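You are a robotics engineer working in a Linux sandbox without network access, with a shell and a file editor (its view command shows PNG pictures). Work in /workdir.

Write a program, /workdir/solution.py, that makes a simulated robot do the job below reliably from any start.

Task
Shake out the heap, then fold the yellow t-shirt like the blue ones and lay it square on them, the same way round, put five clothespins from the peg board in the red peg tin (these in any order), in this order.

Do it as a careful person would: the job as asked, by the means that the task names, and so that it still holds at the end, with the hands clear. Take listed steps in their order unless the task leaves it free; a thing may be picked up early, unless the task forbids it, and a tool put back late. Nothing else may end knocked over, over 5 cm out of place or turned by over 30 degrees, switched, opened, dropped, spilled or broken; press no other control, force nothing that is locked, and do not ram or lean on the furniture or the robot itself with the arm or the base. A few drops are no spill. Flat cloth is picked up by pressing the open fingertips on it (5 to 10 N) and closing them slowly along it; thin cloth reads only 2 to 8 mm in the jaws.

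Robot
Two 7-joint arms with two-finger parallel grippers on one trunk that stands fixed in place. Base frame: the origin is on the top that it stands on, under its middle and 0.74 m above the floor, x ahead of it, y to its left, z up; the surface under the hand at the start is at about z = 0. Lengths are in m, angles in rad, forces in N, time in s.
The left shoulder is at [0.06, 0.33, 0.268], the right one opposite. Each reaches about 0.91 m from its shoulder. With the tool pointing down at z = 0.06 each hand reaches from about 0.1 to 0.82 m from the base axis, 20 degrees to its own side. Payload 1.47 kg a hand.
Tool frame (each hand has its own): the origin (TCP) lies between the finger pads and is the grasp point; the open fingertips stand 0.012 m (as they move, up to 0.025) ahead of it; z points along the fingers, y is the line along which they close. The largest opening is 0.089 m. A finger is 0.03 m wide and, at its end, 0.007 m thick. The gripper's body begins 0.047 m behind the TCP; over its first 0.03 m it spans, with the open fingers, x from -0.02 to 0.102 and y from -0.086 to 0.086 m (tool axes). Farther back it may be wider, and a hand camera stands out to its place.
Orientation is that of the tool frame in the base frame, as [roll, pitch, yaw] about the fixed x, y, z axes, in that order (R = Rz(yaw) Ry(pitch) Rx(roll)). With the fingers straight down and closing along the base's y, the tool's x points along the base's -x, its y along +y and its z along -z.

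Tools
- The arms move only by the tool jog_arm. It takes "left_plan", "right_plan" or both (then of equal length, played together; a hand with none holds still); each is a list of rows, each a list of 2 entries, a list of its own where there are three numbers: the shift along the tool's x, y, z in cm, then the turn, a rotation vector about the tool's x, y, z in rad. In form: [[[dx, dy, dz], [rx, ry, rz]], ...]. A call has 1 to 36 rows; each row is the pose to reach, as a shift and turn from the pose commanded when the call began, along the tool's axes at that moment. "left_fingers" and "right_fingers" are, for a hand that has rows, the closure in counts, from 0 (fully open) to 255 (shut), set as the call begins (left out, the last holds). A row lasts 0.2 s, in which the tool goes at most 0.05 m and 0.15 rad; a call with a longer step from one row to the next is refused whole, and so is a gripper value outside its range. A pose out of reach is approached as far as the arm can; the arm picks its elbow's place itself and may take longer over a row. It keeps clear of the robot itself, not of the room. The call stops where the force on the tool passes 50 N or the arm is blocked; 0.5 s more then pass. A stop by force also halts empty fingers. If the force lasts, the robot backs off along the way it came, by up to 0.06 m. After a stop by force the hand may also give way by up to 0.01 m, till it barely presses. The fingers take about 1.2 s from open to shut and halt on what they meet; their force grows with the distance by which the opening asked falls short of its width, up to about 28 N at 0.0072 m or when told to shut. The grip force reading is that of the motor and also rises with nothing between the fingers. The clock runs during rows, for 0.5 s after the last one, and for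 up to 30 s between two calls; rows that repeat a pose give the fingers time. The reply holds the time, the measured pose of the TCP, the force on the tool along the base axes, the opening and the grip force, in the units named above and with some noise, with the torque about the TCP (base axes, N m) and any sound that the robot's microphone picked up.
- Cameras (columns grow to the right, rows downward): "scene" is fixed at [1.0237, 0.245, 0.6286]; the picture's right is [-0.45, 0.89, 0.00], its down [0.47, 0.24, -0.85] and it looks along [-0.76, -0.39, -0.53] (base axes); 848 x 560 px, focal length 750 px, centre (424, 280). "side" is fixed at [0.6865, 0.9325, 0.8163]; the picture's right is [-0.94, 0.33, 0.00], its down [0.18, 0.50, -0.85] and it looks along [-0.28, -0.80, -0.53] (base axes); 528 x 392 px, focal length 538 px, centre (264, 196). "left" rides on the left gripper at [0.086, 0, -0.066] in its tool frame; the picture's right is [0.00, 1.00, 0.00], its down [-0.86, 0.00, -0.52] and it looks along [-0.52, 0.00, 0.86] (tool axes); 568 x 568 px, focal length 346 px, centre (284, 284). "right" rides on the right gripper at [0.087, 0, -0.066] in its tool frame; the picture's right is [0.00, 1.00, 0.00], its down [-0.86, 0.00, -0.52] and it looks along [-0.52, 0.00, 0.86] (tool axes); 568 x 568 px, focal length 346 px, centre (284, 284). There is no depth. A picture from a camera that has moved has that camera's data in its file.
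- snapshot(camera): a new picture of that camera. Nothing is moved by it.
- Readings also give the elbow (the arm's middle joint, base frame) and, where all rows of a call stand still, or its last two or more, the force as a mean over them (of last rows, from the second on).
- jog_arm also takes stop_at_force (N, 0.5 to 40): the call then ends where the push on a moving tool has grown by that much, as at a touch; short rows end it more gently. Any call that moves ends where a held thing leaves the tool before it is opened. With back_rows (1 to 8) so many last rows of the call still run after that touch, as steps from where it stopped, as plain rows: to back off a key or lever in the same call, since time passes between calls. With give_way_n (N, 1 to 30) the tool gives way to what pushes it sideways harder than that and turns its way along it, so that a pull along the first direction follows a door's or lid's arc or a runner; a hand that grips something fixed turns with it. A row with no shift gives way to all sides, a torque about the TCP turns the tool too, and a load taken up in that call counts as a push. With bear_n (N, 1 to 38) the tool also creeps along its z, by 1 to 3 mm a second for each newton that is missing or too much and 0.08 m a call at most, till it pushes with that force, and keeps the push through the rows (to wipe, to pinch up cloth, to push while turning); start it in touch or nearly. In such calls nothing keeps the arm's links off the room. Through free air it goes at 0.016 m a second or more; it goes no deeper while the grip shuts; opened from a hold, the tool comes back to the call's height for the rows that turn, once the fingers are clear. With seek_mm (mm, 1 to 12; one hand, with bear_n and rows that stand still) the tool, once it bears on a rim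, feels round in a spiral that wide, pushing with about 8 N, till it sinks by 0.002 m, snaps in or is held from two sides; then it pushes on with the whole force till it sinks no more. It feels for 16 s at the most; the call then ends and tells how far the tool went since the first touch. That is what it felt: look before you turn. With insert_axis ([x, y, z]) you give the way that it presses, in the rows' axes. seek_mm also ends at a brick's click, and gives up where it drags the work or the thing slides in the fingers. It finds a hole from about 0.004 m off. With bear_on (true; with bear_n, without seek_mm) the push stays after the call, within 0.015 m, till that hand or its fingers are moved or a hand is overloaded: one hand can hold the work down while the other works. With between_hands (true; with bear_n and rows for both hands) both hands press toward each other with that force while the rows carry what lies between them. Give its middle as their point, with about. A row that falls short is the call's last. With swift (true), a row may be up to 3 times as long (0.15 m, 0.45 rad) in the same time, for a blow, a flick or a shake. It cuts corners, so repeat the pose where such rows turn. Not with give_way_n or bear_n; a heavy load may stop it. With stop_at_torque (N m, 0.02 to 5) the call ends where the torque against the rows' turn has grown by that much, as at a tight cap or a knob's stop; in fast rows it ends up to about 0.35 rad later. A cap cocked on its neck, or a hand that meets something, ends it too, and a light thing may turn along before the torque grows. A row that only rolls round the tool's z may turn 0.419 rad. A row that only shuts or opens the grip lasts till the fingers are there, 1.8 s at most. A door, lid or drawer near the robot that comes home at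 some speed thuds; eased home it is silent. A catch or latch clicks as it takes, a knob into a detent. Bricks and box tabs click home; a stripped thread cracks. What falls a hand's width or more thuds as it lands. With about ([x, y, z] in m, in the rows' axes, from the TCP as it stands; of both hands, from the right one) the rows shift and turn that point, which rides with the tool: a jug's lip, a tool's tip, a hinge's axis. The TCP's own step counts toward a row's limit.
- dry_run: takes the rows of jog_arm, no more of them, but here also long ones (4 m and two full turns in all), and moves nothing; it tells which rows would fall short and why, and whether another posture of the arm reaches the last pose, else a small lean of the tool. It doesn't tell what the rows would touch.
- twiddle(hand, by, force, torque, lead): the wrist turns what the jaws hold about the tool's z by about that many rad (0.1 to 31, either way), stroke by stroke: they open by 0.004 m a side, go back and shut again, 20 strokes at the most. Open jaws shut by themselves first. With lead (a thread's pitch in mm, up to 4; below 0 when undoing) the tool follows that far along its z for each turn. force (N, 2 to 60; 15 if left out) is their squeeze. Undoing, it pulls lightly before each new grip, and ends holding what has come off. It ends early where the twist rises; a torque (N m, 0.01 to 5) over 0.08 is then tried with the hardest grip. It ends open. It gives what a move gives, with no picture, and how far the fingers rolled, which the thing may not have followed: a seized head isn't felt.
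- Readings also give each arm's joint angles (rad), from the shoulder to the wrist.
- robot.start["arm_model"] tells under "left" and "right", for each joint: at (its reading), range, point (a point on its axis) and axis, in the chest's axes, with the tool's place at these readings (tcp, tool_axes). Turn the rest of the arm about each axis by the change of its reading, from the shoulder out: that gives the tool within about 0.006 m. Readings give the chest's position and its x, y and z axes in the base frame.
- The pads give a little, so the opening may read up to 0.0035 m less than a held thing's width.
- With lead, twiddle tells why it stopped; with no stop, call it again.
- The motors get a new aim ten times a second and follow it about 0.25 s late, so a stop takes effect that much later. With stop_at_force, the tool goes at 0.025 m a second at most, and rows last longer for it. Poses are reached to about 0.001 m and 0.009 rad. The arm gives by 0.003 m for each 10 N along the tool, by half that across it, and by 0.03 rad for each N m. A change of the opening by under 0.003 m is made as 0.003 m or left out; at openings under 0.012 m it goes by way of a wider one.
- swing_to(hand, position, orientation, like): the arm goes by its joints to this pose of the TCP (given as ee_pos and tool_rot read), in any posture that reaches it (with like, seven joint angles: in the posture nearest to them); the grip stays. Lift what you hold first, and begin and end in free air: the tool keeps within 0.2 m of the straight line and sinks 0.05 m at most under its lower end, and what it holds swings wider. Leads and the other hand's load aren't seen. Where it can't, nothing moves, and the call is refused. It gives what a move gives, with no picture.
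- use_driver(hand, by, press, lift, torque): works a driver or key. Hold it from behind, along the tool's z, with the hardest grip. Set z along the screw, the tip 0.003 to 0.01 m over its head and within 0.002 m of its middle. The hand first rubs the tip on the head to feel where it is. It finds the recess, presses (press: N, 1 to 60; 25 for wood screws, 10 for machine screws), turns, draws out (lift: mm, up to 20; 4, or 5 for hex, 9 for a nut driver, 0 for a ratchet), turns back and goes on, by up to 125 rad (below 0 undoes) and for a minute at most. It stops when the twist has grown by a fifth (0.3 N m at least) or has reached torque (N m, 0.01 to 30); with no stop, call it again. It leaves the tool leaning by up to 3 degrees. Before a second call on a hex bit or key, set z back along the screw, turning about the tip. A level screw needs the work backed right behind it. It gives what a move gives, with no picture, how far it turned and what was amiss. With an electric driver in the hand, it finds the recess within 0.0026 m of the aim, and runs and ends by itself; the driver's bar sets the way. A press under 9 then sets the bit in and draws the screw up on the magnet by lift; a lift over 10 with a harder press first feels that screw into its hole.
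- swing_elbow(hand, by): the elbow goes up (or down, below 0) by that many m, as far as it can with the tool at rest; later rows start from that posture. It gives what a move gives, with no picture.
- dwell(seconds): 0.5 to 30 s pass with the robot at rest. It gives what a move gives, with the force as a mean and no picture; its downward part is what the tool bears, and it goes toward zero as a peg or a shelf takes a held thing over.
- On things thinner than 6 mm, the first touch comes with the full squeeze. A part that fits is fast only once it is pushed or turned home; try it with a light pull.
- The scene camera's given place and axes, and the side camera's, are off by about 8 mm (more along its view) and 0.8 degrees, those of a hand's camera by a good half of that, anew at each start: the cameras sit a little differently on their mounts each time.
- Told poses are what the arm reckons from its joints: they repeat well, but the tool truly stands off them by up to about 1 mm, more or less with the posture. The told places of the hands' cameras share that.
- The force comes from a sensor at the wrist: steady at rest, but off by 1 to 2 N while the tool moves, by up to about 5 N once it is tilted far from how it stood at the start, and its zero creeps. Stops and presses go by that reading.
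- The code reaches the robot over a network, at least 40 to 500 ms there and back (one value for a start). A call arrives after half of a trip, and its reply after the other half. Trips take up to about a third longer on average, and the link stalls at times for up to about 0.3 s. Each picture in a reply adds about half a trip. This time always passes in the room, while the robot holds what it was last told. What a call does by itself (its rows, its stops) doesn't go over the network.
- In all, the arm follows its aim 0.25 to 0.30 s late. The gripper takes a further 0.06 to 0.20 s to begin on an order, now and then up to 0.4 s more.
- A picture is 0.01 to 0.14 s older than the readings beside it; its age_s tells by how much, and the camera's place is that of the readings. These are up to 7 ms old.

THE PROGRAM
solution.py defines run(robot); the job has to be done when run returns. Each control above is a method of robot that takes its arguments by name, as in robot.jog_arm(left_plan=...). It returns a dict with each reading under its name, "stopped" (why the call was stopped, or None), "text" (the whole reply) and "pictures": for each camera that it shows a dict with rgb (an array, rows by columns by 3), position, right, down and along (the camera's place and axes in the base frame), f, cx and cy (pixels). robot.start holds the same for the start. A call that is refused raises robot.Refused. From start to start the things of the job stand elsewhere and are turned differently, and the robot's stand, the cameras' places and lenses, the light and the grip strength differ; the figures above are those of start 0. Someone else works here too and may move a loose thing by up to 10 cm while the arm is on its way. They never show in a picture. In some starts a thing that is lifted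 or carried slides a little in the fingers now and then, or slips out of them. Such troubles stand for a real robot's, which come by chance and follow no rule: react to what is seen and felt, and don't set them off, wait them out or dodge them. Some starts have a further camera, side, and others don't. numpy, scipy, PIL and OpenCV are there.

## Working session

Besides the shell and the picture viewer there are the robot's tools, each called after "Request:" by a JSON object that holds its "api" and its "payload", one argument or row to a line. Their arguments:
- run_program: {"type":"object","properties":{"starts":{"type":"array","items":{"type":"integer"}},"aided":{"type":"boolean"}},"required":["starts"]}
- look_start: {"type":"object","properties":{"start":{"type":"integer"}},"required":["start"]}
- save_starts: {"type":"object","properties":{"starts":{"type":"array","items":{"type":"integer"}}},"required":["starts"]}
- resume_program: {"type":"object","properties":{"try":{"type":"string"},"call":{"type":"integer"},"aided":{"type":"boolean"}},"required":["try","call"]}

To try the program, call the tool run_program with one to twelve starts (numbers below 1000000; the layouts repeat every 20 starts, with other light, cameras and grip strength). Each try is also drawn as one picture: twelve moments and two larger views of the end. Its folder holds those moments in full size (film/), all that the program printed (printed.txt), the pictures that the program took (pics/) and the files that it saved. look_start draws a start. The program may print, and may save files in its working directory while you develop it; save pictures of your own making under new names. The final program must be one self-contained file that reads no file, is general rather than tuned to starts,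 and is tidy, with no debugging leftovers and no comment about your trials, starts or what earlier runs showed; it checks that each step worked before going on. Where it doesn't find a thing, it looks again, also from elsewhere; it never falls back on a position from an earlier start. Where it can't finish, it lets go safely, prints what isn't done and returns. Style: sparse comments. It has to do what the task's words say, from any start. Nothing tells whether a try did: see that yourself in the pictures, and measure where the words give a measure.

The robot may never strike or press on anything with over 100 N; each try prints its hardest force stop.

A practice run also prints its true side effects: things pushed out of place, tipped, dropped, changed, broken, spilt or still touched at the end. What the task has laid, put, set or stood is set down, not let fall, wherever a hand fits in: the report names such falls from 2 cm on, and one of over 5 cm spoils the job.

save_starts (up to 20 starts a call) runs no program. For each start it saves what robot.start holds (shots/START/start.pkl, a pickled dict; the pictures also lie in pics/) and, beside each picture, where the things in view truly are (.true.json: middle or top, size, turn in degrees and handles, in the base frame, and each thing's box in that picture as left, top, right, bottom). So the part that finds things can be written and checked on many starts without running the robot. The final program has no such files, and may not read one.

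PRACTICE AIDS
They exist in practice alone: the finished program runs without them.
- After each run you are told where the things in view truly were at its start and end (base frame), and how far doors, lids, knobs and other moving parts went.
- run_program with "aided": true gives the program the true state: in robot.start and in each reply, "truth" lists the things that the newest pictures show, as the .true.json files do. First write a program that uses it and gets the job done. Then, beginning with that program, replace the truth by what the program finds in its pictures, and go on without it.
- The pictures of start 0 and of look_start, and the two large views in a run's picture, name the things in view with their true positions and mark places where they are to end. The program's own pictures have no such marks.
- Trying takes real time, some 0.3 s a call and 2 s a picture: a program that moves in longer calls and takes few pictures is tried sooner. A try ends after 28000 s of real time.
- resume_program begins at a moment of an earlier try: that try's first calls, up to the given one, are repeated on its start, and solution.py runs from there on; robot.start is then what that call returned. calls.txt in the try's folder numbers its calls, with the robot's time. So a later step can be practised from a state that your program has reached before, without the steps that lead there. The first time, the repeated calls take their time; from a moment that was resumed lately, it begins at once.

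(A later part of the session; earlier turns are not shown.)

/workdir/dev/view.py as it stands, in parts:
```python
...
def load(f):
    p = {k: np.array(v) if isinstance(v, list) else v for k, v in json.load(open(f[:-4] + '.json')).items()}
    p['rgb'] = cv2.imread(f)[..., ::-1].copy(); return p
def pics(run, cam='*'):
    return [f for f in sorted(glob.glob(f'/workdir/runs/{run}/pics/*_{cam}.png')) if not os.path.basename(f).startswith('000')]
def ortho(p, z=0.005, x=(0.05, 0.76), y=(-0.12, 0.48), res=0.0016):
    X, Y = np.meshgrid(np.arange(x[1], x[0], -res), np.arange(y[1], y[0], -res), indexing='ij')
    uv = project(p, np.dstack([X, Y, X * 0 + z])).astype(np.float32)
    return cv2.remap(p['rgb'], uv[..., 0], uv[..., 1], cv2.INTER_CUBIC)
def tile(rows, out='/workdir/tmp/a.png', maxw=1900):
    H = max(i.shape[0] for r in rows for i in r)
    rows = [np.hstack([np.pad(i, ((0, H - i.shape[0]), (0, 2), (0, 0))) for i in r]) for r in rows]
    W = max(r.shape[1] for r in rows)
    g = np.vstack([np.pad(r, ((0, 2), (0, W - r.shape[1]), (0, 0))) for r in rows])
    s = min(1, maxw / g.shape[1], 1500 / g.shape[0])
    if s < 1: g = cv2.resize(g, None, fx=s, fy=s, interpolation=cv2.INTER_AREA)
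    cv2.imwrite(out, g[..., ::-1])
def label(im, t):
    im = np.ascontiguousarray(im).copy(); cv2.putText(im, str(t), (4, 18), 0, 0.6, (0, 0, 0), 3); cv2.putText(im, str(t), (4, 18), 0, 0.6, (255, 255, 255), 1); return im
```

View /workdir/tmp/a.png

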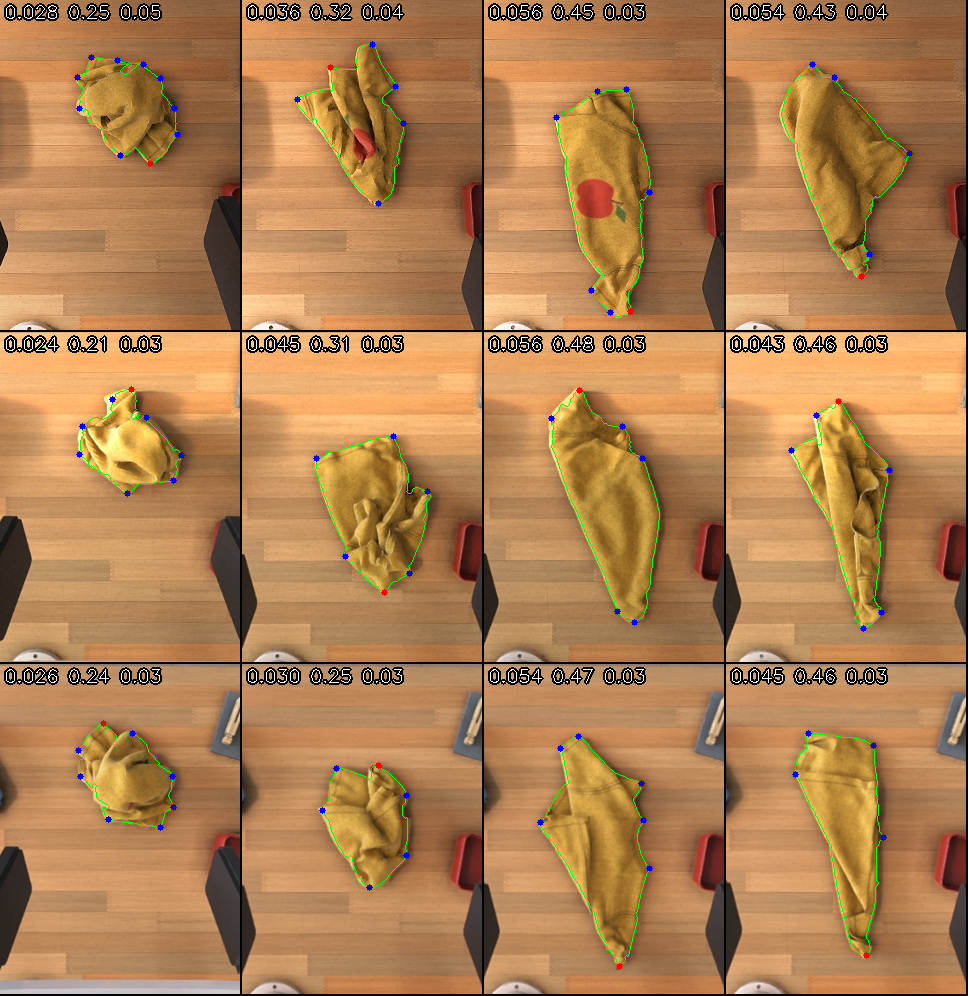

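Request:
{"api": "run_program", "payload": {
  "starts": [1,2,3,7,12,14,19,10],
  "aided": true
}}

```text
start 1: the program ran to its end; ended at 94 s after 52 calls; force stops 0; side effects: none; picture: runs/006_start1/film.png
truly, at the start (base frame, m): yellow t-shirt middle [0.549, 0.137, 0.032], its own corners (two of the hem, then the upper outer ends) [[0.545, 0.216, 0.001], [0.553, 0.144, 0.001], [0.451, 0.087, 0.001], [0.626, 0.192, 0.001]], the middle of its top edge [0.526, 0.052, 0.006], 21% lying open; clothespin middle [0.636, -0.166, 0.016], turned -171.0 degrees; peg tin top [0.337, -0.141, 0.004], turned 96.0 degrees; clothespin middle [0.653, -0.306, 0.016], turned -173.0 degrees; clothespin middle [0.651, -0.353, 0.016], turned 1.0 degrees; clothespin middle [0.647, -0.212, 0.016], turned -178.0 degrees; clothespin middle [0.645, -0.259, 0.016], turned 6.0 degrees; red peg tin middle [0.337, -0.141, 0.025], turned 96.0 degrees
truly, at the end (base frame, m): yellow t-shirt middle [0.306, 0.155, 0.006], its own corners (two of the hem, then the upper outer ends) [[0.228, 0.419, 0.002], [0.36, 0.193, 0.002], [0.198, -0.056, 0.012], [0.522, 0.251, 0.009]], the middle of its top edge [0.406, 0.017, 0.002], 68% lying open; clothespin middle [0.636, -0.166, 0.016], turned -171.0 degrees; peg tin top [0.337, -0.141, 0.004], turned 96.0 degrees; clothespin middle [0.653, -0.306, 0.016], turned -173.0 degrees; clothespin middle [0.651, -0.353, 0.016], turned 1.0 degrees; clothespin middle [0.647, -0.212, 0.016], turned -178.0 degrees; clothespin middle [0.645, -0.259, 0.016], turned 6.0 degrees; red peg tin middle [0.337, -0.141, 0.025], turned 96.0 degrees; washing tub middle [0.363, -0.327, 0.035], turned -2.0 degrees

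start 2: the program ran to its end; ended at 109 s after 49 calls; force stops 0; side effects: none; picture: runs/006_start2/film.png
truly, at the start (base frame, m): yellow t-shirt middle [0.531, 0.143, 0.032], its own corners (two of the hem, then the upper outer ends) [[0.535, 0.064, 0.001], [0.527, 0.136, 0.001], [0.629, 0.192, 0.001], [0.454, 0.088, 0.001]], the middle of its top edge [0.554, 0.228, 0.006], 20% lying open; clothespin middle [0.601, -0.207, 0.016], turned -20.0 degrees; peg tin top [0.361, -0.105, 0.004], turned 80.0 degrees; clothespin middle [0.594, -0.254, 0.016], turned -13.0 degrees; clothespin middle [0.62, -0.163, 0.016], turned 164.0 degrees; clothespin middle [0.63, -0.117, 0.016], turned -15.0 degrees; clothespin middle [0.649, -0.074, 0.016], turned 159.0 degrees; red peg tin middle [0.361, -0.105, 0.025], turned 80.0 degrees; washing tub middle [0.316, -0.322, 0.035], turned -2.0 degrees; peg board middle [0.618, -0.163, 0.004], turned -17.0 degrees
truly, at the end (base frame, m): yellow t-shirt middle [0.396, 0.168, 0.005], its own corners (two of the hem, then the upper outer ends) [[0.225, 0.329, 0.014], [0.204, 0.031, 0.015], [0.461, -0.039, 0.007], [0.522, 0.389, 0.001]], the middle of its top edge [0.586, 0.162, 0.002], 88% lying open; clothespin middle [0.601, -0.207, 0.016], turned -20.0 degrees; peg tin top [0.361, -0.105, 0.004], turned 80.0 degrees; clothespin middle [0.594, -0.254, 0.016], turned -13.0 degrees; clothespin middle [0.62, -0.163, 0.016], turned 164.0 degrees; clothespin middle [0.63, -0.117, 0.016], turned -15.0 degrees; clothespin middle [0.649, -0.074, 0.016], turned 159.0 degrees; washing tub middle [0.316, -0.322, 0.035], turned -2.0 degrees; red peg tin middle [0.361, -0.105, 0.025], turned 80.0 degrees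; peg board middle [0.618, -0.163, 0.004], turned -17.0 degrees

start 3: the program ran to its end; ended at 159 s after 85 calls; force stops 1, the hardest at 50 N; side effects: none; picture: runs/006_start3/film.png
truly, at the start (base frame, m): yellow t-shirt middle [0.527, 0.139, 0.035], its own corners (two of the hem, then the upper outer ends) [[0.483, 0.147, 0.001], [0.533, 0.167, 0.002], [0.643, 0.149, 0.001], [0.487, 0.082, 0.001]], the middle of its top edge [0.557, 0.14, 0.057], 18% lying open; clothespin middle [0.678, -0.109, 0.016], turned 170.0 degrees; peg tin top [0.321, -0.098, 0.004], turned 81.0 degrees; clothespin middle [0.667, -0.155, 0.016], turned -4.0 degrees; clothespin middle [0.655, -0.248, 0.016], turned -9.0 degrees; clothespin middle [0.666, -0.202, 0.016], turned 175.0 degrees; clothespin middle [0.657, -0.296, 0.016], turned -2.0 degrees; washing tub middle [0.369, -0.331, 0.035], turned -1.0 degrees; red peg tin middle [0.321, -0.098, 0.025], turned 81.0 degrees; peg board middle [0.664, -0.202, 0.004], turned -6.0 degrees
truly, at the end (base frame, m): yellow t-shirt middle [0.408, -0.052, 0.026], its own corners (two of the hem, then the upper outer ends) [[0.486, -0.128, 0.006], [0.473, -0.16, 0.005], [0.211, -0.075, 0.005], [0.424, 0.012, 0.001]], the middle of its top edge [0.392, -0.049, 0.063], 35% lying open; clothespin middle [0.678, -0.109, 0.016], turned 170.0 degrees; peg tin top [0.321, -0.098, 0.004], turned 81.0 degrees; clothespin middle [0.667, -0.155, 0.016], turned -4.0 degrees; clothespin middle [0.655, -0.248, 0.016], turned -9.0 degrees; clothespin middle [0.666, -0.202, 0.016], turned 175.0 degrees; clothespin middle [0.657, -0.296, 0.016], turned -2.0 degrees; washing tub middle [0.369, -0.331, 0.035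], turned -1.0 degrees; red peg tin middle [0.321, -0.098, 0.025], turned 81.0 degrees

start 7: the program ran to its end; ended at 171 s after 91 calls; force stops 0; side effects: none; picture: runs/006_start7/film.png
truly, at the start (base frame, m): yellow t-shirt middle [0.553, 0.14, 0.035], its own corners (two of the hem, then the upper outer ends) [[0.597, 0.133, 0.001], [0.547, 0.113, 0.002], [0.437, 0.13, 0.001], [0.593, 0.198, 0.001]], the middle of its top edge [0.523, 0.14, 0.057], 18% lying open; clothespin middle [0.589, -0.322, 0.016], turned -28.0 degrees; peg tin top [0.381, -0.126, 0.004], turned 79.0 degrees; clothespin middle [0.629, -0.237, 0.016], turned -23.0 degrees; clothespin middle [0.665, -0.15, 0.016], turned 160.0 degrees; clothespin middle [0.653, -0.196, 0.016], turned 153.0 degrees; clothespin middle [0.614, -0.281, 0.016], turned 158.0 degrees; washing tub middle [0.336, -0.317, 0.035], turned -2.0 degrees; red peg tin middle [0.381, -0.126, 0.025], turned 79.0 degrees; peg board middle [0.631, -0.237, 0.004], turned 156.0 degrees
truly, at the end (base frame, m): yellow t-shirt middle [0.394, 0.187, 0.006], its own corners (two of the hem, then the upper outer ends) [[0.216, 0.347, 0.025], [0.236, 0.035, 0.009], [0.463, -0.026, 0.002], [0.518, 0.35, 0.028]], the middle of its top edge [0.588, 0.185, 0.006], 82% lying open; clothespin middle [0.589, -0.322, 0.016], turned -28.0 degrees; peg tin top [0.381, -0.126, 0.004], turned 79.0 degrees; clothespin middle [0.629, -0.237, 0.016], turned -23.0 degrees; clothespin middle [0.665, -0.15, 0.016], turned 160.0 degrees; clothespin middle [0.653, -0.196, 0.016], turned 153.0 degrees; clothespin middle [0.614, -0.281, 0.016], turned 158.0 degrees; washing tub middle [0.336, -0.317,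 0.035], turned -2.0 degrees; red peg tin middle [0.381, -0.126, 0.025], turned 79.0 degrees; peg board middle [0.631, -0.237, 0.004], turned 156.0 degrees

start 12: the program ran to its end; ended at 93 s after 53 calls; force stops 0; side effects: none; picture: runs/006_start12/film.png
truly, at the start (base frame, m): yellow t-shirt middle [0.549, 0.137, 0.032], its own corners (two of the hem, then the upper outer ends) [[0.545, 0.216, 0.001], [0.553, 0.144, 0.001], [0.451, 0.087, 0.001], [0.626, 0.192, 0.001]], the middle of its top edge [0.526, 0.052, 0.006], 21% lying open; clothespin middle [0.646, -0.127, 0.016], turned 166.0 degrees; peg tin top [0.348, -0.125, 0.004], turned 94.0 degrees; clothespin middle [0.632, -0.172, 0.016], turned -8.0 degrees; clothespin middle [0.612, -0.312, 0.016], turned -6.0 degrees; clothespin middle [0.613, -0.264, 0.016], turned -13.0 degrees; clothespin middle [0.628, -0.219, 0.016], turned 171.0 degrees; washing tub middle [0.368, -0.312, 0.035], turned -1.0 degrees; red peg tin middle [0.348, -0.125, 0.025], turned 94.0 degrees; peg board middle [0.626, -0.219, 0.004], turned -10.0 degrees
truly, at the end (base frame, m): yellow t-shirt middle [0.313, 0.147, 0.006], its own corners (two of the hem, then the upper outer ends) [[0.227, 0.412, 0.002], [0.368, 0.183, 0.002], [0.202, -0.071, 0.001], [0.525, 0.248, 0.008]], the middle of its top edge [0.407, 0.013, 0.002], 66% lying open; clothespin middle [0.646, -0.127, 0.016], turned 166.0 degrees; peg tin top [0.348, -0.125, 0.004], turned 94.0 degrees; clothespin middle [0.632, -0.172, 0.016], turned -8.0 degrees; clothespin middle [0.612, -0.312, 0.016], turned -6.0 degrees; clothespin middle [0.613, -0.264, 0.016], turned -13.0 degrees; clothespin middle [0.628, -0.219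, 0.016], turned 171.0 degrees; washing tub middle [0.368, -0.312, 0.035], turned -1.0 degrees; red peg tin middle [0.348, -0.125, 0.025], turned 94.0 degrees; peg board middle [0.626, -0.219, 0.004], turned -10.0 degrees

start 14: the program ran to its end; ended at 87 s after 50 calls; force stops 0; side effects: none; picture: runs/006_start14/film.png
truly, at the start (base frame, m): yellow t-shirt middle [0.531, 0.143, 0.032], its own corners (two of the hem, then the upper outer ends) [[0.535, 0.064, 0.001], [0.527, 0.136, 0.001], [0.629, 0.192, 0.001], [0.454, 0.088, 0.001]], the middle of its top edge [0.554, 0.227, 0.006], 20% lying open; clothespin middle [0.625, -0.306, 0.016], turned -17.0 degrees; peg tin top [0.378, -0.106, 0.004], turned 114.0 degrees; clothespin middle [0.666, -0.171, 0.016], turned 162.0 degrees; clothespin middle [0.649, -0.215, 0.016], turned -12.0 degrees; clothespin middle [0.62, -0.353, 0.016], turned -10.0 degrees; clothespin middle [0.642, -0.261, 0.016], turned 167.0 degrees; washing tub middle [0.382, -0.317, 0.035], turned -2.0 degrees; red peg tin middle [0.378, -0.106, 0.025], turned 114.0 degrees; peg board middle [0.64, -0.261, 0.004], turned -14.0 degrees
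truly, at the end (base frame, m): yellow t-shirt middle [0.396, 0.19, 0.006], its own corners (two of the hem, then the upper outer ends) [[0.219, 0.35, 0.008], [0.222, 0.039, 0.016], [0.457, 0.01, 0.008], [0.529, 0.374, 0.015]], the middle of its top edge [0.588, 0.191, 0.002], 84% lying open; clothespin middle [0.625, -0.306, 0.016], turned -17.0 degrees; peg tin top [0.378, -0.106, 0.004], turned 114.0 degrees; clothespin middle [0.666, -0.171, 0.016], turned 162.0 degrees; clothespin middle [0.649, -0.215, 0.016], turned -12.0 degrees; clothespin middle [0.62, -0.353, 0.016], turned -10.0 degrees; clothespin middle [0.642, -0.261, 0.016], turned 167.0 degrees; washing tub middle [0.382, -0.317, 0.035], turned -2.0 degrees; red peg tin middle [0.378, -0.106, 0.025], turned 114.0 degrees

start 19: the program ran to its end; ended at 88 s after 51 calls; force stops 0; side effects: peg tin was pushed out of place; picture: runs/006_start19/film.png
truly, at the start (base frame, m): yellow t-shirt middle [0.531, 0.143, 0.032], its own corners (two of the hem, then the upper outer ends) [[0.535, 0.064, 0.001], [0.527, 0.136, 0.001], [0.629, 0.192, 0.001], [0.454, 0.088, 0.001]], the middle of its top edge [0.554, 0.227, 0.006], 20% lying open; clothespin middle [0.652, -0.236, 0.016], turned 5.0 degrees; peg tin top [0.334, -0.109, 0.004], turned 117.0 degrees; clothespin middle [0.656, -0.33, 0.016], turned 0.0 degrees; clothespin middle [0.644, -0.142, 0.016], turned -172.0 degrees; clothespin middle [0.655, -0.188, 0.016], turned -179.0 degrees; clothespin middle [0.659, -0.282, 0.016], turned -174.0 degrees; washing tub middle [0.356, -0.317, 0.035], turned -2.0 degrees; red peg tin middle [0.334, -0.109, 0.025], turned 117.0 degrees; peg board middle [0.654, -0.236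, 0.004], turned -176.0 degrees
truly, at the end (base frame, m): yellow t-shirt middle [0.392, 0.181, 0.005], its own corners (two of the hem, then the upper outer ends) [[0.2, 0.333, 0.009], [0.237, 0.016, 0.009], [0.442, 0.004, 0.006], [0.48, 0.412, 0.001]], the middle of its top edge [0.585, 0.174, 0.002], 85% lying open; clothespin middle [0.652, -0.236, 0.016], turned 5.0 degrees; peg tin top [0.376, -0.099, 0.004], turned 164.0 degrees; clothespin middle [0.656, -0.33, 0.016], turned 0.0 degrees; clothespin middle [0.644, -0.142, 0.016], turned -172.0 degrees; clothespin middle [0.655, -0.188, 0.016], turned -179.0 degrees; clothespin middle [0.659, -0.282, 0.016], turned -174.0 degrees; washing tub middle [0.356, -0.317, 0.035], turned -2.0 degrees; red peg tin middle [0.376, -0.099, 0.025], turned 164.0 degrees

start 10: the program ran to its end; ended at 91 s after 51 calls; force stops 0; side effects: none; picture: runs/006_start10/film.png
truly, at the start (base frame, m): yellow t-shirt middle [0.553, 0.14, 0.035], its own corners (two of the hem, then the upper outer ends) [[0.597, 0.133, 0.001], [0.547, 0.113, 0.002], [0.437, 0.13, 0.001], [0.593, 0.198, 0.001]], the middle of its top edge [0.523, 0.14, 0.057], 18% lying open; clothespin middle [0.679, -0.135, 0.016], turned 163.0 degrees; peg tin top [0.363, -0.094, 0.004], turned 66.0 degrees; clothespin middle [0.634, -0.269, 0.016], turned 161.0 degrees; clothespin middle [0.647, -0.223, 0.016], turned -20.0 degrees; clothespin middle [0.669, -0.182, 0.016], turned 156.0 degrees; clothespin middle [0.611, -0.31, 0.016], turned -25.0 degrees; washing tub middle [0.346, -0.326, 0.035], turned 4.0 degrees; red peg tin middle [0.363, -0.094, 0.025], turned 66.0 degrees; folded blue t-shirt middle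 [0.54, 0.45, 0.031], turned 85.0 degrees; folded blue t-shirt middle [0.542, 0.463, 0.01], turned 82.0 degrees; peg board middle [0.649, -0.224, 0.004], turned 159.0 degrees
truly, at the end (base frame, m): yellow t-shirt middle [0.307, 0.106, 0.011], its own corners (two of the hem, then the upper outer ends) [[0.229, 0.314, 0.003], [0.234, 0.029, 0.024], [0.471, 0.099, 0.003], [0.31, 0.043, 0.02]], the middle of its top edge [0.385, -0.009, 0.015], 40% lying open; clothespin middle [0.679, -0.135, 0.016], turned 163.0 degrees; peg tin top [0.363, -0.094, 0.004], turned 66.0 degrees; clothespin middle [0.634, -0.269, 0.016], turned 161.0 degrees; clothespin middle [0.647, -0.223, 0.016], turned -20.0 degrees; clothespin middle [0.669, -0.182, 0.016], turned 156.0 degrees; clothespin middle [0.611, -0.31, 0.016], turned -25.0 degrees; washing tub middle [0.346, -0.326, 0.035], turned 4.0 degrees; red peg tin middle [0.363, -0.094, 0.025], turned 66.0 degrees
```

```bash
cd /workdir/runs; for d in 006_*; do echo $d $(grep -E '^\[' $d/log.txt | tail -1 | cut -c1-30); grep -E 'length|STOP|REFUSED' $d/log.txt | cut -c1-200; grep stretch $d/log.txt | awk '{printf "%s:%s ",$2,$3}'; echo; done; cd ../dev; python3 -c "
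exec(open('view.py').read())
rows=[]
for r in sorted(glob.glob('/workdir/runs/006_*')):
    r=os.path.basename(r)
    rows.append([label(ortho(load(f),res=0.002),r[9:]+' '+os.path.basename(f)[:3]) for f in pics(r,'left')[1:]])
tile(rows[:4]); tile(rows[4:],'/workdir/tmp/b.png')
"
```

```text
006_start1 [52] snapshot real=561 t=None
length 0.4841528684207086 0.062804
0.439:0.45 0.454:1.3 0.469:2.1 0.484:3.35 0.225:0.0 0.24:-0.05 0.255:0.05 0.27:-0.25 0.285:-0.15 0.3:-0.15 0.315:-0.2 0.33:0.0 0.345:-0.1 0.36:-0.1 
006_start10 [51] snapshot real=805 t=None
length 0.4477901294133223 0.0584
0.403:0.1 0.418:0.05 0.433:0.45 0.448:1.0 0.463:0.85 0.478:1.7 0.493:2.5 0.508:3.95 0.225:-0.05 0.24:-0.15 0.255:0.65 0.27:2.55 0.285:6.05 
006_start12 [53] snapshot real=537 t=None
length 0.49401619406655084 0.05934
0.449:0.5 0.464:0.75 0.479:1.4 0.494:2.05 0.509:3.05 0.225:-0.1 0.24:-0.1 0.255:0.0 0.27:0.2 0.285:0.0 0.3:0.0 0.315:0.0 0.33:0.1 0.345:-0.1 0.36:0.0 
006_start14 [50] snapshot real=623 t=None
length 0.47269863549623237 0.051843999999999994
0.428:0.45 0.443:0.8 0.458:1.35 0.473:2.5 0.488:4.2 0.225:0.3 0.24:0.25 0.255:0.3 0.27:0.3 0.285:0.6 0.3:2.15 0.315:4.75 
006_start19 [51] snapshot real=654 t=None
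length 0.47190253230937423 0.062139999999999994
0.427:0.45 0.442:0.6 0.457:1.2 0.472:2.3 0.487:4.2 0.225:-0.1 0.24:0.1 0.255:0.15 0.27:0.05 0.285:0.05 0.3:0.65 0.315:2.5 0.33:5.15 
006_start2 [49] snapshot real=845 t=None
length 0.44789730965925667 0.057347999999999996
0.403:0.45 0.418:0.35 0.433:1.0 0.448:2.7 0.463:4.75 0.225:-0.05 0.24:0.1 0.255:0.15 0.27:0.15 0.285:0.95 0.3:3.3 
006_start3 [85] snapshot real=969 t=None
length 0.25793797704099336 0.038023999999999995
length 0.4454660480889649 0.06616
[43] jog_arm real=673 t=84.0 left_plan=3 right_plan=3 STOP:stopped in row 3 (left hand): the force on the tool passed its limit at 50 N (the readings are from after the stop) (hand on the other arm); 
[65] jog_arm real=917 t=125.5 left_plan=6 right_plan=6 STOP:stopped in row 1 (left hand): the arm was blocked (hand on the other arm); the commanded pose is now the measured one
[68] jog_arm real=924 t=129.4 swift=True left_plan=13 right_plan=13 STOP:stopped in row 2 (left hand): the arm was blocked (arm near the other arm); the commanded pose is now the measured one
0.4:0.5 0.415:0.7 0.43:1.05 0.445:2.6 0.46:4.25 0.395:0.25 0.41:0.2 0.425:0.3 0.44:0.25 0.455:0.1 0.47:0.25 0.485:0.25 0.5:0.15 0.515:0.25 0.53:0.15 0.225:0.0 0.24:0.1 0.255:0.15 0.27:0.1 0.285:0.2 0.3:0.0 0.315:0.0 0.33:0.35 0.345:0.2 0.36:0.0 
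006_start7 [91] snapshot real=1172 t=None
length 0.32172659200010184 0.040147999999999996
length 0.40984875259051357 0.057159999999999996
length 0.4616708784404752 0.061571999999999995
0.417:0.45 0.432:1.1 0.447:2.25 0.462:3.7 0.395:0.35 0.41:0.25 0.425:0.6 0.44:0.25 0.455:0.4 0.47:0.55 0.485:0.8 0.5:1.25 0.515:2.1 0.53:3.7 0.225:0.15 0.24:0.35 0.255:0.25 0.27:0.4 0.285:0.5 0.3:2.5 0.315:5.15 
```

View /workdir/tmp/a.png

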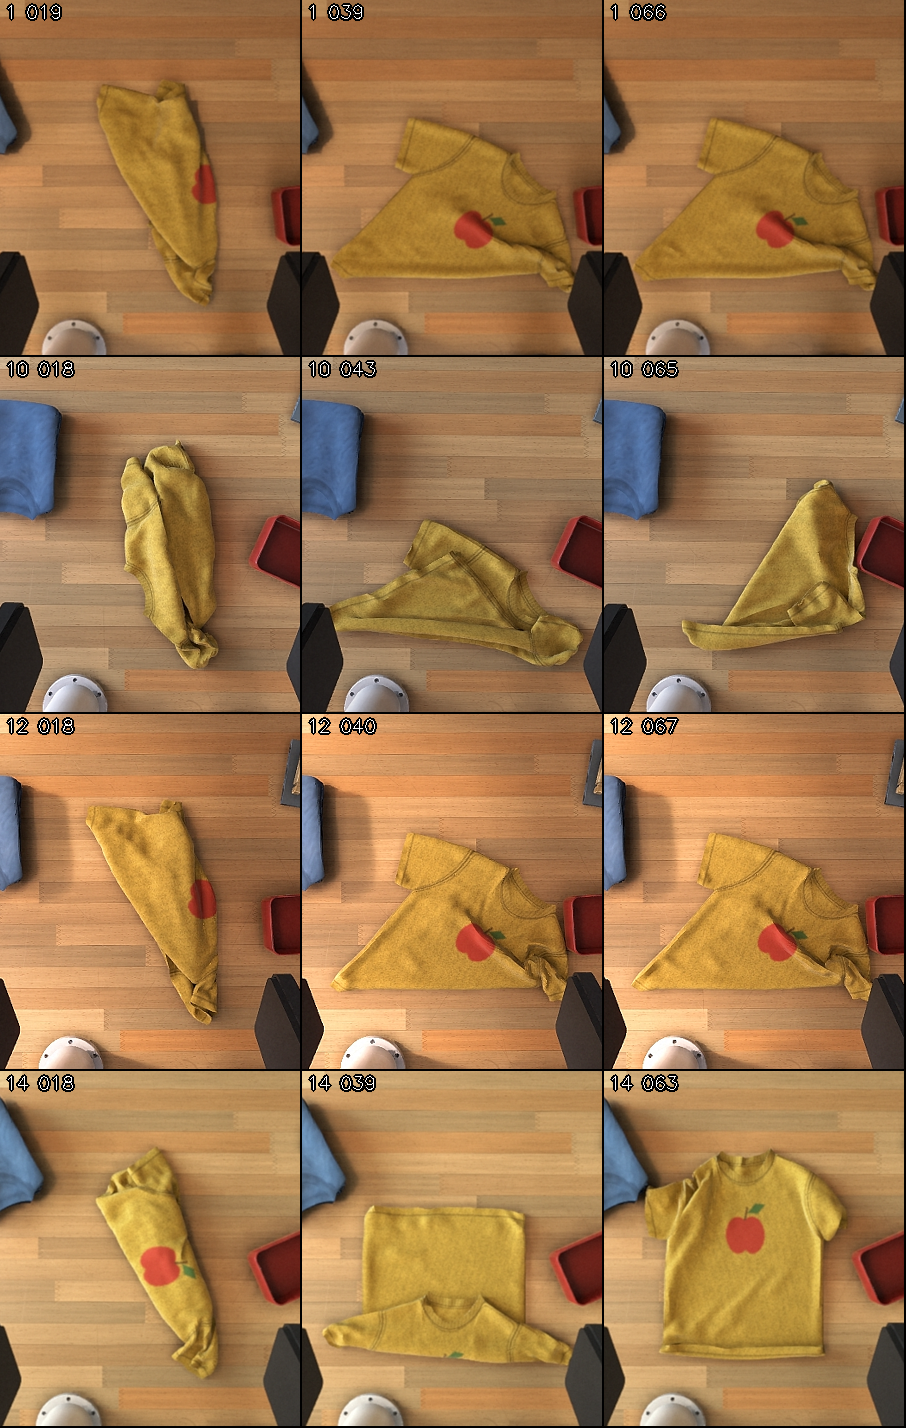

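View /workdir/tmp/b.png

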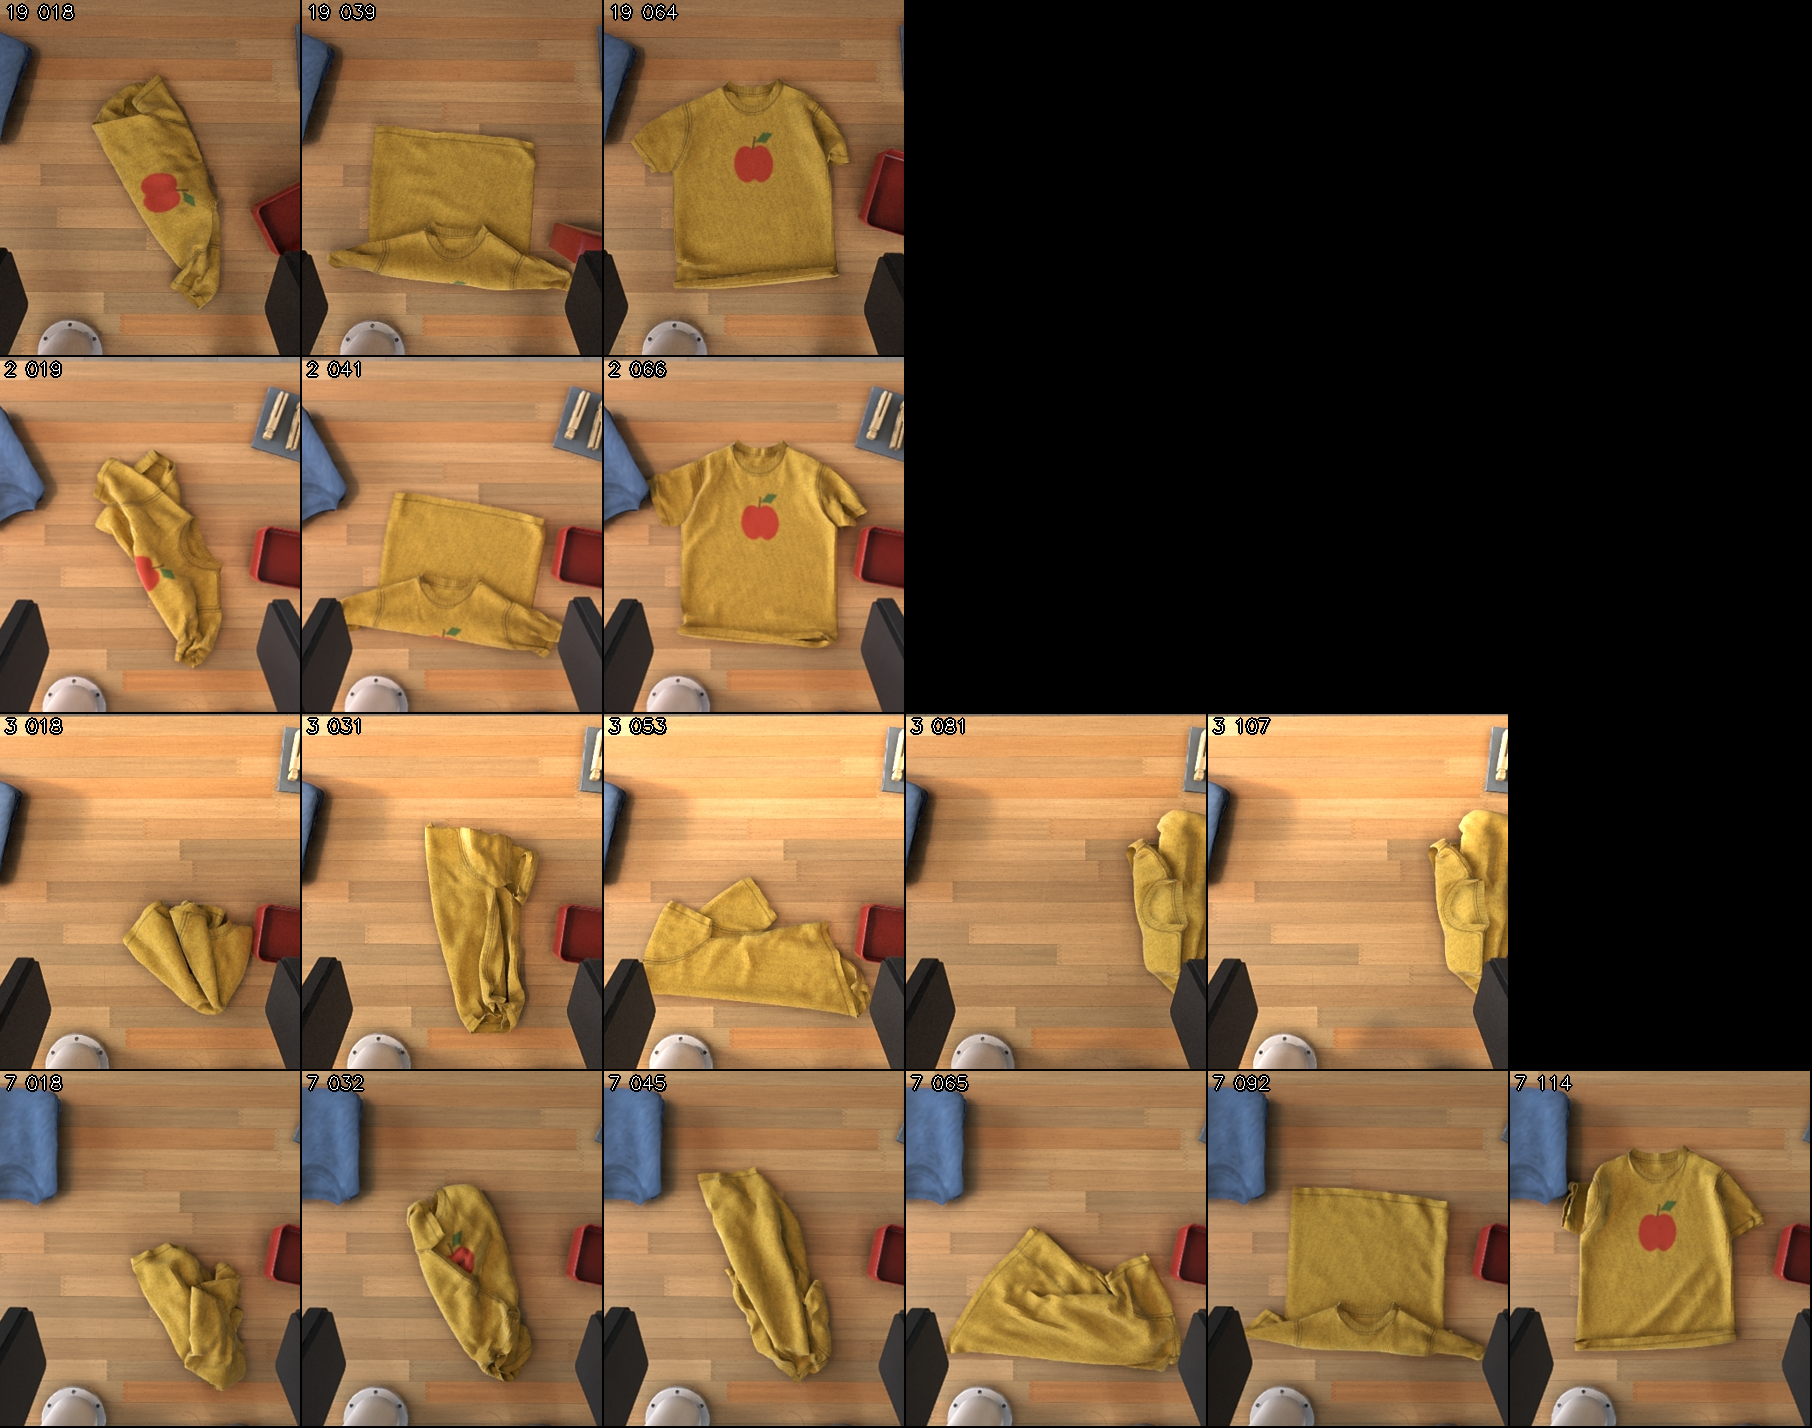

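```bash
cd /workdir/runs; grep -A18 -E '^\[31\]' 006_start12/log.txt | cut -c1-190; echo; grep -A14 -E '^\[42\]' 006_start3/log.txt | cut -c1-250; echo; grep -E '^\[' 006_start14/log.txt | cut -c1-110 | sed -n 1,32p; grep -h 'bear_n=7.*255' -A2 006_*/log.txt | grep -o ' o=[0-9.]*' | tr -d '\n'
```

```text
[31] snapshot real=453 t=None camera=left
[32] jog_arm real=457 t=61.8 swift=True left_plan=6 left_fingers=125 right_plan=6 right_fingers=125
      l p=[0.2281, 0.3759, 0.1072] o=0.0448 F=[0.4, -0.3, -0.1] q=[0.159, -0.522, 0.098, 2.923, -0.382, 1.22, -0.555] ez=0.548
      r p=[0.3441, 0.1851, 0.105] o=0.0451 F=[-0.2, 0.5, -0.1] q=[0.606, 0.597, 0.559, 1.681, -0.368, 0.97, -0.81] ez=0.4849
      right hand out of reach, approached as far as the arm can: row 6 (row 6: the arm would meet the other arm; short by 0.007 m and 0.035 rad)
      tee c=[[0.226, 0.409, 0.002], [0.368, 0.183, 0.002], [0.202, -0.071, 0.002], [0.525, 0.248, 0.008]] n=[0.407, 0.013, 0.002] open=0.66 top=0.033
[33] jog_arm real=458 t=62.9 left_plan=3 right_plan=3
      l p=[0.2283, 0.3757, 0.0839] o=0.0448 F=[0.4, 0.0, -0.3] q=[-0.131, -0.469, 0.408, 2.955, -0.276, 1.075, -0.621] ez=0.5511
      r p=[0.3459, 0.1856, 0.094] o=0.0451 F=[0.2, -0.2, -0.5] q=[0.611, 0.614, 0.548, 1.688, -0.38, 0.944, -0.803] ez=0.4823
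      right hand out of reach, approached as far as the arm can: row 1 (row 1: the arm would meet the other arm; short by 0.012 m and 0.0 rad)
      tee c=[[0.226, 0.409, 0.002], [0.368, 0.183, 0.002], [0.202, -0.071, 0.002], [0.525, 0.248, 0.008]] n=[0.407, 0.013, 0.002] open=0.66 top=0.033
[34] jog_arm real=460 t=64.2 bear_n=7 left_plan=3 right_plan=3
      l p=[0.2261, 0.3793, 0.0764] o=0.0448 F=[0.2, -0.2, 0.1] q=[-0.143, -0.454, 0.403, 2.972, -0.295, 1.04, -0.613] ez=0.553
      r p=[0.345, 0.1858, 0.0843] o=0.0451 F=[0.1, 0.0, 0.1] q=[0.616, 0.628, 0.541, 1.693, -0.389, 0.927, -0.794] ez=0.478
      tee c=[[0.226, 0.409, 0.002], [0.368, 0.183, 0.002], [0.202, -0.071, 0.002], [0.525, 0.248, 0.008]] n=[0.407, 0.013, 0.002] open=0.66 top=0.033
[35] jog_arm real=463 t=65.8 bear_n=7 left_plan=1 left_fingers=255 right_plan=1 right_fingers=255
      l p=[0.2252, 0.3799, 0.0754] o=0.0 F=[0.1, -0.1, 0.0] q=[-0.145, -0.454, 0.403, 2.976, -0.297, 1.035, -0.613] ez=0.553
      r p=[0.3459, 0.1853, 0.0831] o=0.0 F=[0.3, 0.0, 0.0] q=[0.614, 0.632, 0.541, 1.693, -0.391, 0.923, -0.801] ez=0.478
      tee c=[[0.226, 0.409, 0.002], [0.368, 0.183, 0.002], [0.202, -0.071, 0.002], [0.525, 0.248, 0.008]] n=[0.407, 0.013, 0.002] open=0.66 top=0.033

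[42] jog_arm real=667 t=82.4 swift=True left_plan=6 left_fingers=125 right_plan=6 right_fingers=125
      l p=[0.3728, 0.3589, 0.1097] o=0.0456 F=[0.6, 21.0, 16.5] q=[0.288, -0.384, -0.443, 2.772, -0.143, 0.703, -1.009] ez=0.557
      r p=[0.4211, 0.1853, 0.086] o=0.0456 F=[0.3, -20.4, -15.0] q=[0.709, 0.738, 0.34, 1.433, -0.258, 1.044, -0.574] ez=0.451
      tee c=[[0.351, 0.038, 0.002], [0.213, -0.02, 0.015], [0.435, 0.203, 0.003], [0.383, 0.359, 0.005]] n=[0.259, 0.39, 0.002] open=0.53 top=0.026
[43] jog_arm real=673 t=84.0 left_plan=3 right_plan=3 STOP:stopped in row 3 (left hand): the force on the tool passed its limit at 50 N (the readings are from after the stop) (hand on the other arm); the commanded pose is now the measured one
      l p=[0.3658, 0.361, 0.0475] o=0.0456 F=[-0.3, 0.4, -0.8] q=[0.318, -0.178, -0.482, 2.843, -0.016, 0.436, -1.108] ez=0.565
      r p=[0.4186, 0.1863, 0.0252] o=0.0459 F=[0.6, 0.0, 1.3] q=[0.724, 0.833, 0.321, 1.454, -0.293, 0.932, -0.56] ez=0.428
      stops so far: 1, the hardest at 50 N | stopped in row 3 (left hand): the force on the tool passed its limit at 50 N (the readings are from after the stop) (hand on the other arm); the commanded pose is now the measured one
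      tee c=[[0.351, 0.038, 0.002], [0.213, -0.02, 0.015], [0.439, 0.2, 0.001], [0.383, 0.359, 0.005]] n=[0.259, 0.39, 0.002] open=0.54 top=0.026
[44] jog_arm real=688 t=85.8 bear_n=7 left_plan=3 right_plan=3
      l p=[0.3681, 0.362, 0.0466] o=0.0456 F=[-0.2, 1.8, 4.2] q=[0.314, -0.166, -0.475, 2.84, -0.026, 0.424, -1.105] ez=0.565
      r p=[0.4187, 0.1862, 0.0245] o=0.0456 F=[-0.4, -2.6, 9.2] q=[0.73, 0.841, 0.318, 1.44, -0.293, 0.949, -0.555] ez=0.4261
      stops so far: 1, the hardest at 50 N
      tee c=[[0.351, 0.038, 0.002], [0.213, -0.02, 0.015], [0.438, 0.199, 0.001], [0.383, 0.359, 0.005]] n=[0.259, 0.39, 0.002] open=0.54 top=0.026
[45] jog_arm real=750 t=91.6 bear_n=7 left_plan=1 left_fingers=255 right_plan=1 right_fingers=255

[1] jog_arm real=3 t=2.6 swift=True left_plan=10 right_plan=10
[2] swing_to real=6 t=4.1 hand=right
[3] jog_arm real=7 t=5.5 swift=True left_plan=3 left_fingers=0 right_plan=3 right_fingers=0
[4] snapshot real=9 t=None camera=left
[5] jog_arm real=12 t=8.2 swift=True left_plan=6 left_fingers=125
[6] jog_arm real=22 t=9.9 left_plan=2
[7] jog_arm real=35 t=11.1 bear_n=7 left_plan=3
[8] jog_arm real=62 t=13.3 bear_n=7 left_plan=1 left_fingers=255
[9] jog_arm real=93 t=15.9 swift=True left_plan=10
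[10] jog_arm real=114 t=18.8 swift=True left_plan=8
[11] jog_arm real=147 t=23.1 swift=True left_plan=18
[12] jog_arm real=158 t=24.8 left_plan=1 left_fingers=100
[13] jog_arm real=166 t=27.6 swift=True left_plan=7 left_fingers=0 right_plan=7 right_fingers=0
[14] snapshot real=167 t=None camera=left
[15] jog_arm real=170 t=30.2 swift=True left_plan=6 left_fingers=125 right_plan=6 right_fingers=125
[16] jog_arm real=174 t=31.2 left_plan=2 right_plan=2
[17] jog_arm real=183 t=32.4 bear_n=7 left_plan=3 right_plan=3
[18] jog_arm real=202 t=34.4 bear_n=7 left_plan=1 left_fingers=255 right_plan=1 right_fingers=255
[19] jog_arm real=230 t=38.1 swift=True left_plan=12 right_plan=12
[20] jog_arm real=241 t=39.5 left_plan=3 right_plan=3
[21] jog_arm real=257 t=41.5 left_plan=3 right_plan=3
[22] jog_arm real=267 t=42.8 left_plan=3 right_plan=3
[23] jog_arm real=279 t=44.0 left_plan=3 right_plan=3
[24] jog_arm real=295 t=45.2 left_plan=3 right_plan=3
[25] jog_arm real=322 t=47.6 swift=True left_plan=8 right_plan=8
[26] snapshot real=324 t=None camera=scene
[27] snapshot real=326 t=None camera=side
[28] jog_arm real=364 t=52.0 swift=True left_plan=18 right_plan=18
[29] jog_arm real=377 t=53.6 left_plan=1 left_fingers=130 right_plan=1 right_fingers=130
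[30] jog_arm real=386 t=56.3 swift=True left_plan=10 left_fingers=0 right_plan=10 right_fingers=0
[31] snapshot real=387 t=None camera=left
[32] jog_arm real=390 t=58.9 swift=True left_plan=5 left_fingers=125 right_plan=5 right_fingers=125
 o=0.0036 o=0.0033 o=0.0043 o=0.0 o=0.0 o=0.0061 o=0.0038 o=0.0061 o=0.0045 o=0.0048 o=0.0036 o=0.0039 o=0.0028 o=0.0 o=0.0 o=0.0028 o=0.004 o=0.0028 o=0.0037 o=0.0037 o=0.0028 o=0.0043 o=0.0028 o=0.0065 o=0.0053 o=0.0045 o=0.0045 o=0.0045 o=0.0035 o=0.0035 o=0.0024 o=0.0067 o=0.0041 o=0.0032 o=0.0 o=0.0049 o=0.0 o=0.0 o=0.0072 o=0.0048 o=0.0033 o=0.0024 o=0.0051 o=0.0048 o=0.0045 o=0.0036 o=0.0033
```

```bash
cd /workdir/dev; python3 -c "
exec(open('view.py').read())
a=[ortho(load(pics(r,'left')[-1]),x=(0.16,0.66),y=(-0.08,0.46),res=0.0008) for r in ('006_start19','006_start2')]
b=[ortho(load(f),x=(0.16,0.66),y=(-0.08,0.46),res=0.0008) for f in (pics('006_start14','left')[-2],pics('006_start1','left')[-1])]
for im in a+b:
    for k in range(0,700,125):
        im[k:k+1:1,::5]=(0,255,255) if k<625 else 0; im[::5,k:k+1]=(0,255,255)
tile([a,b])
"
```

```text
(no output)
```

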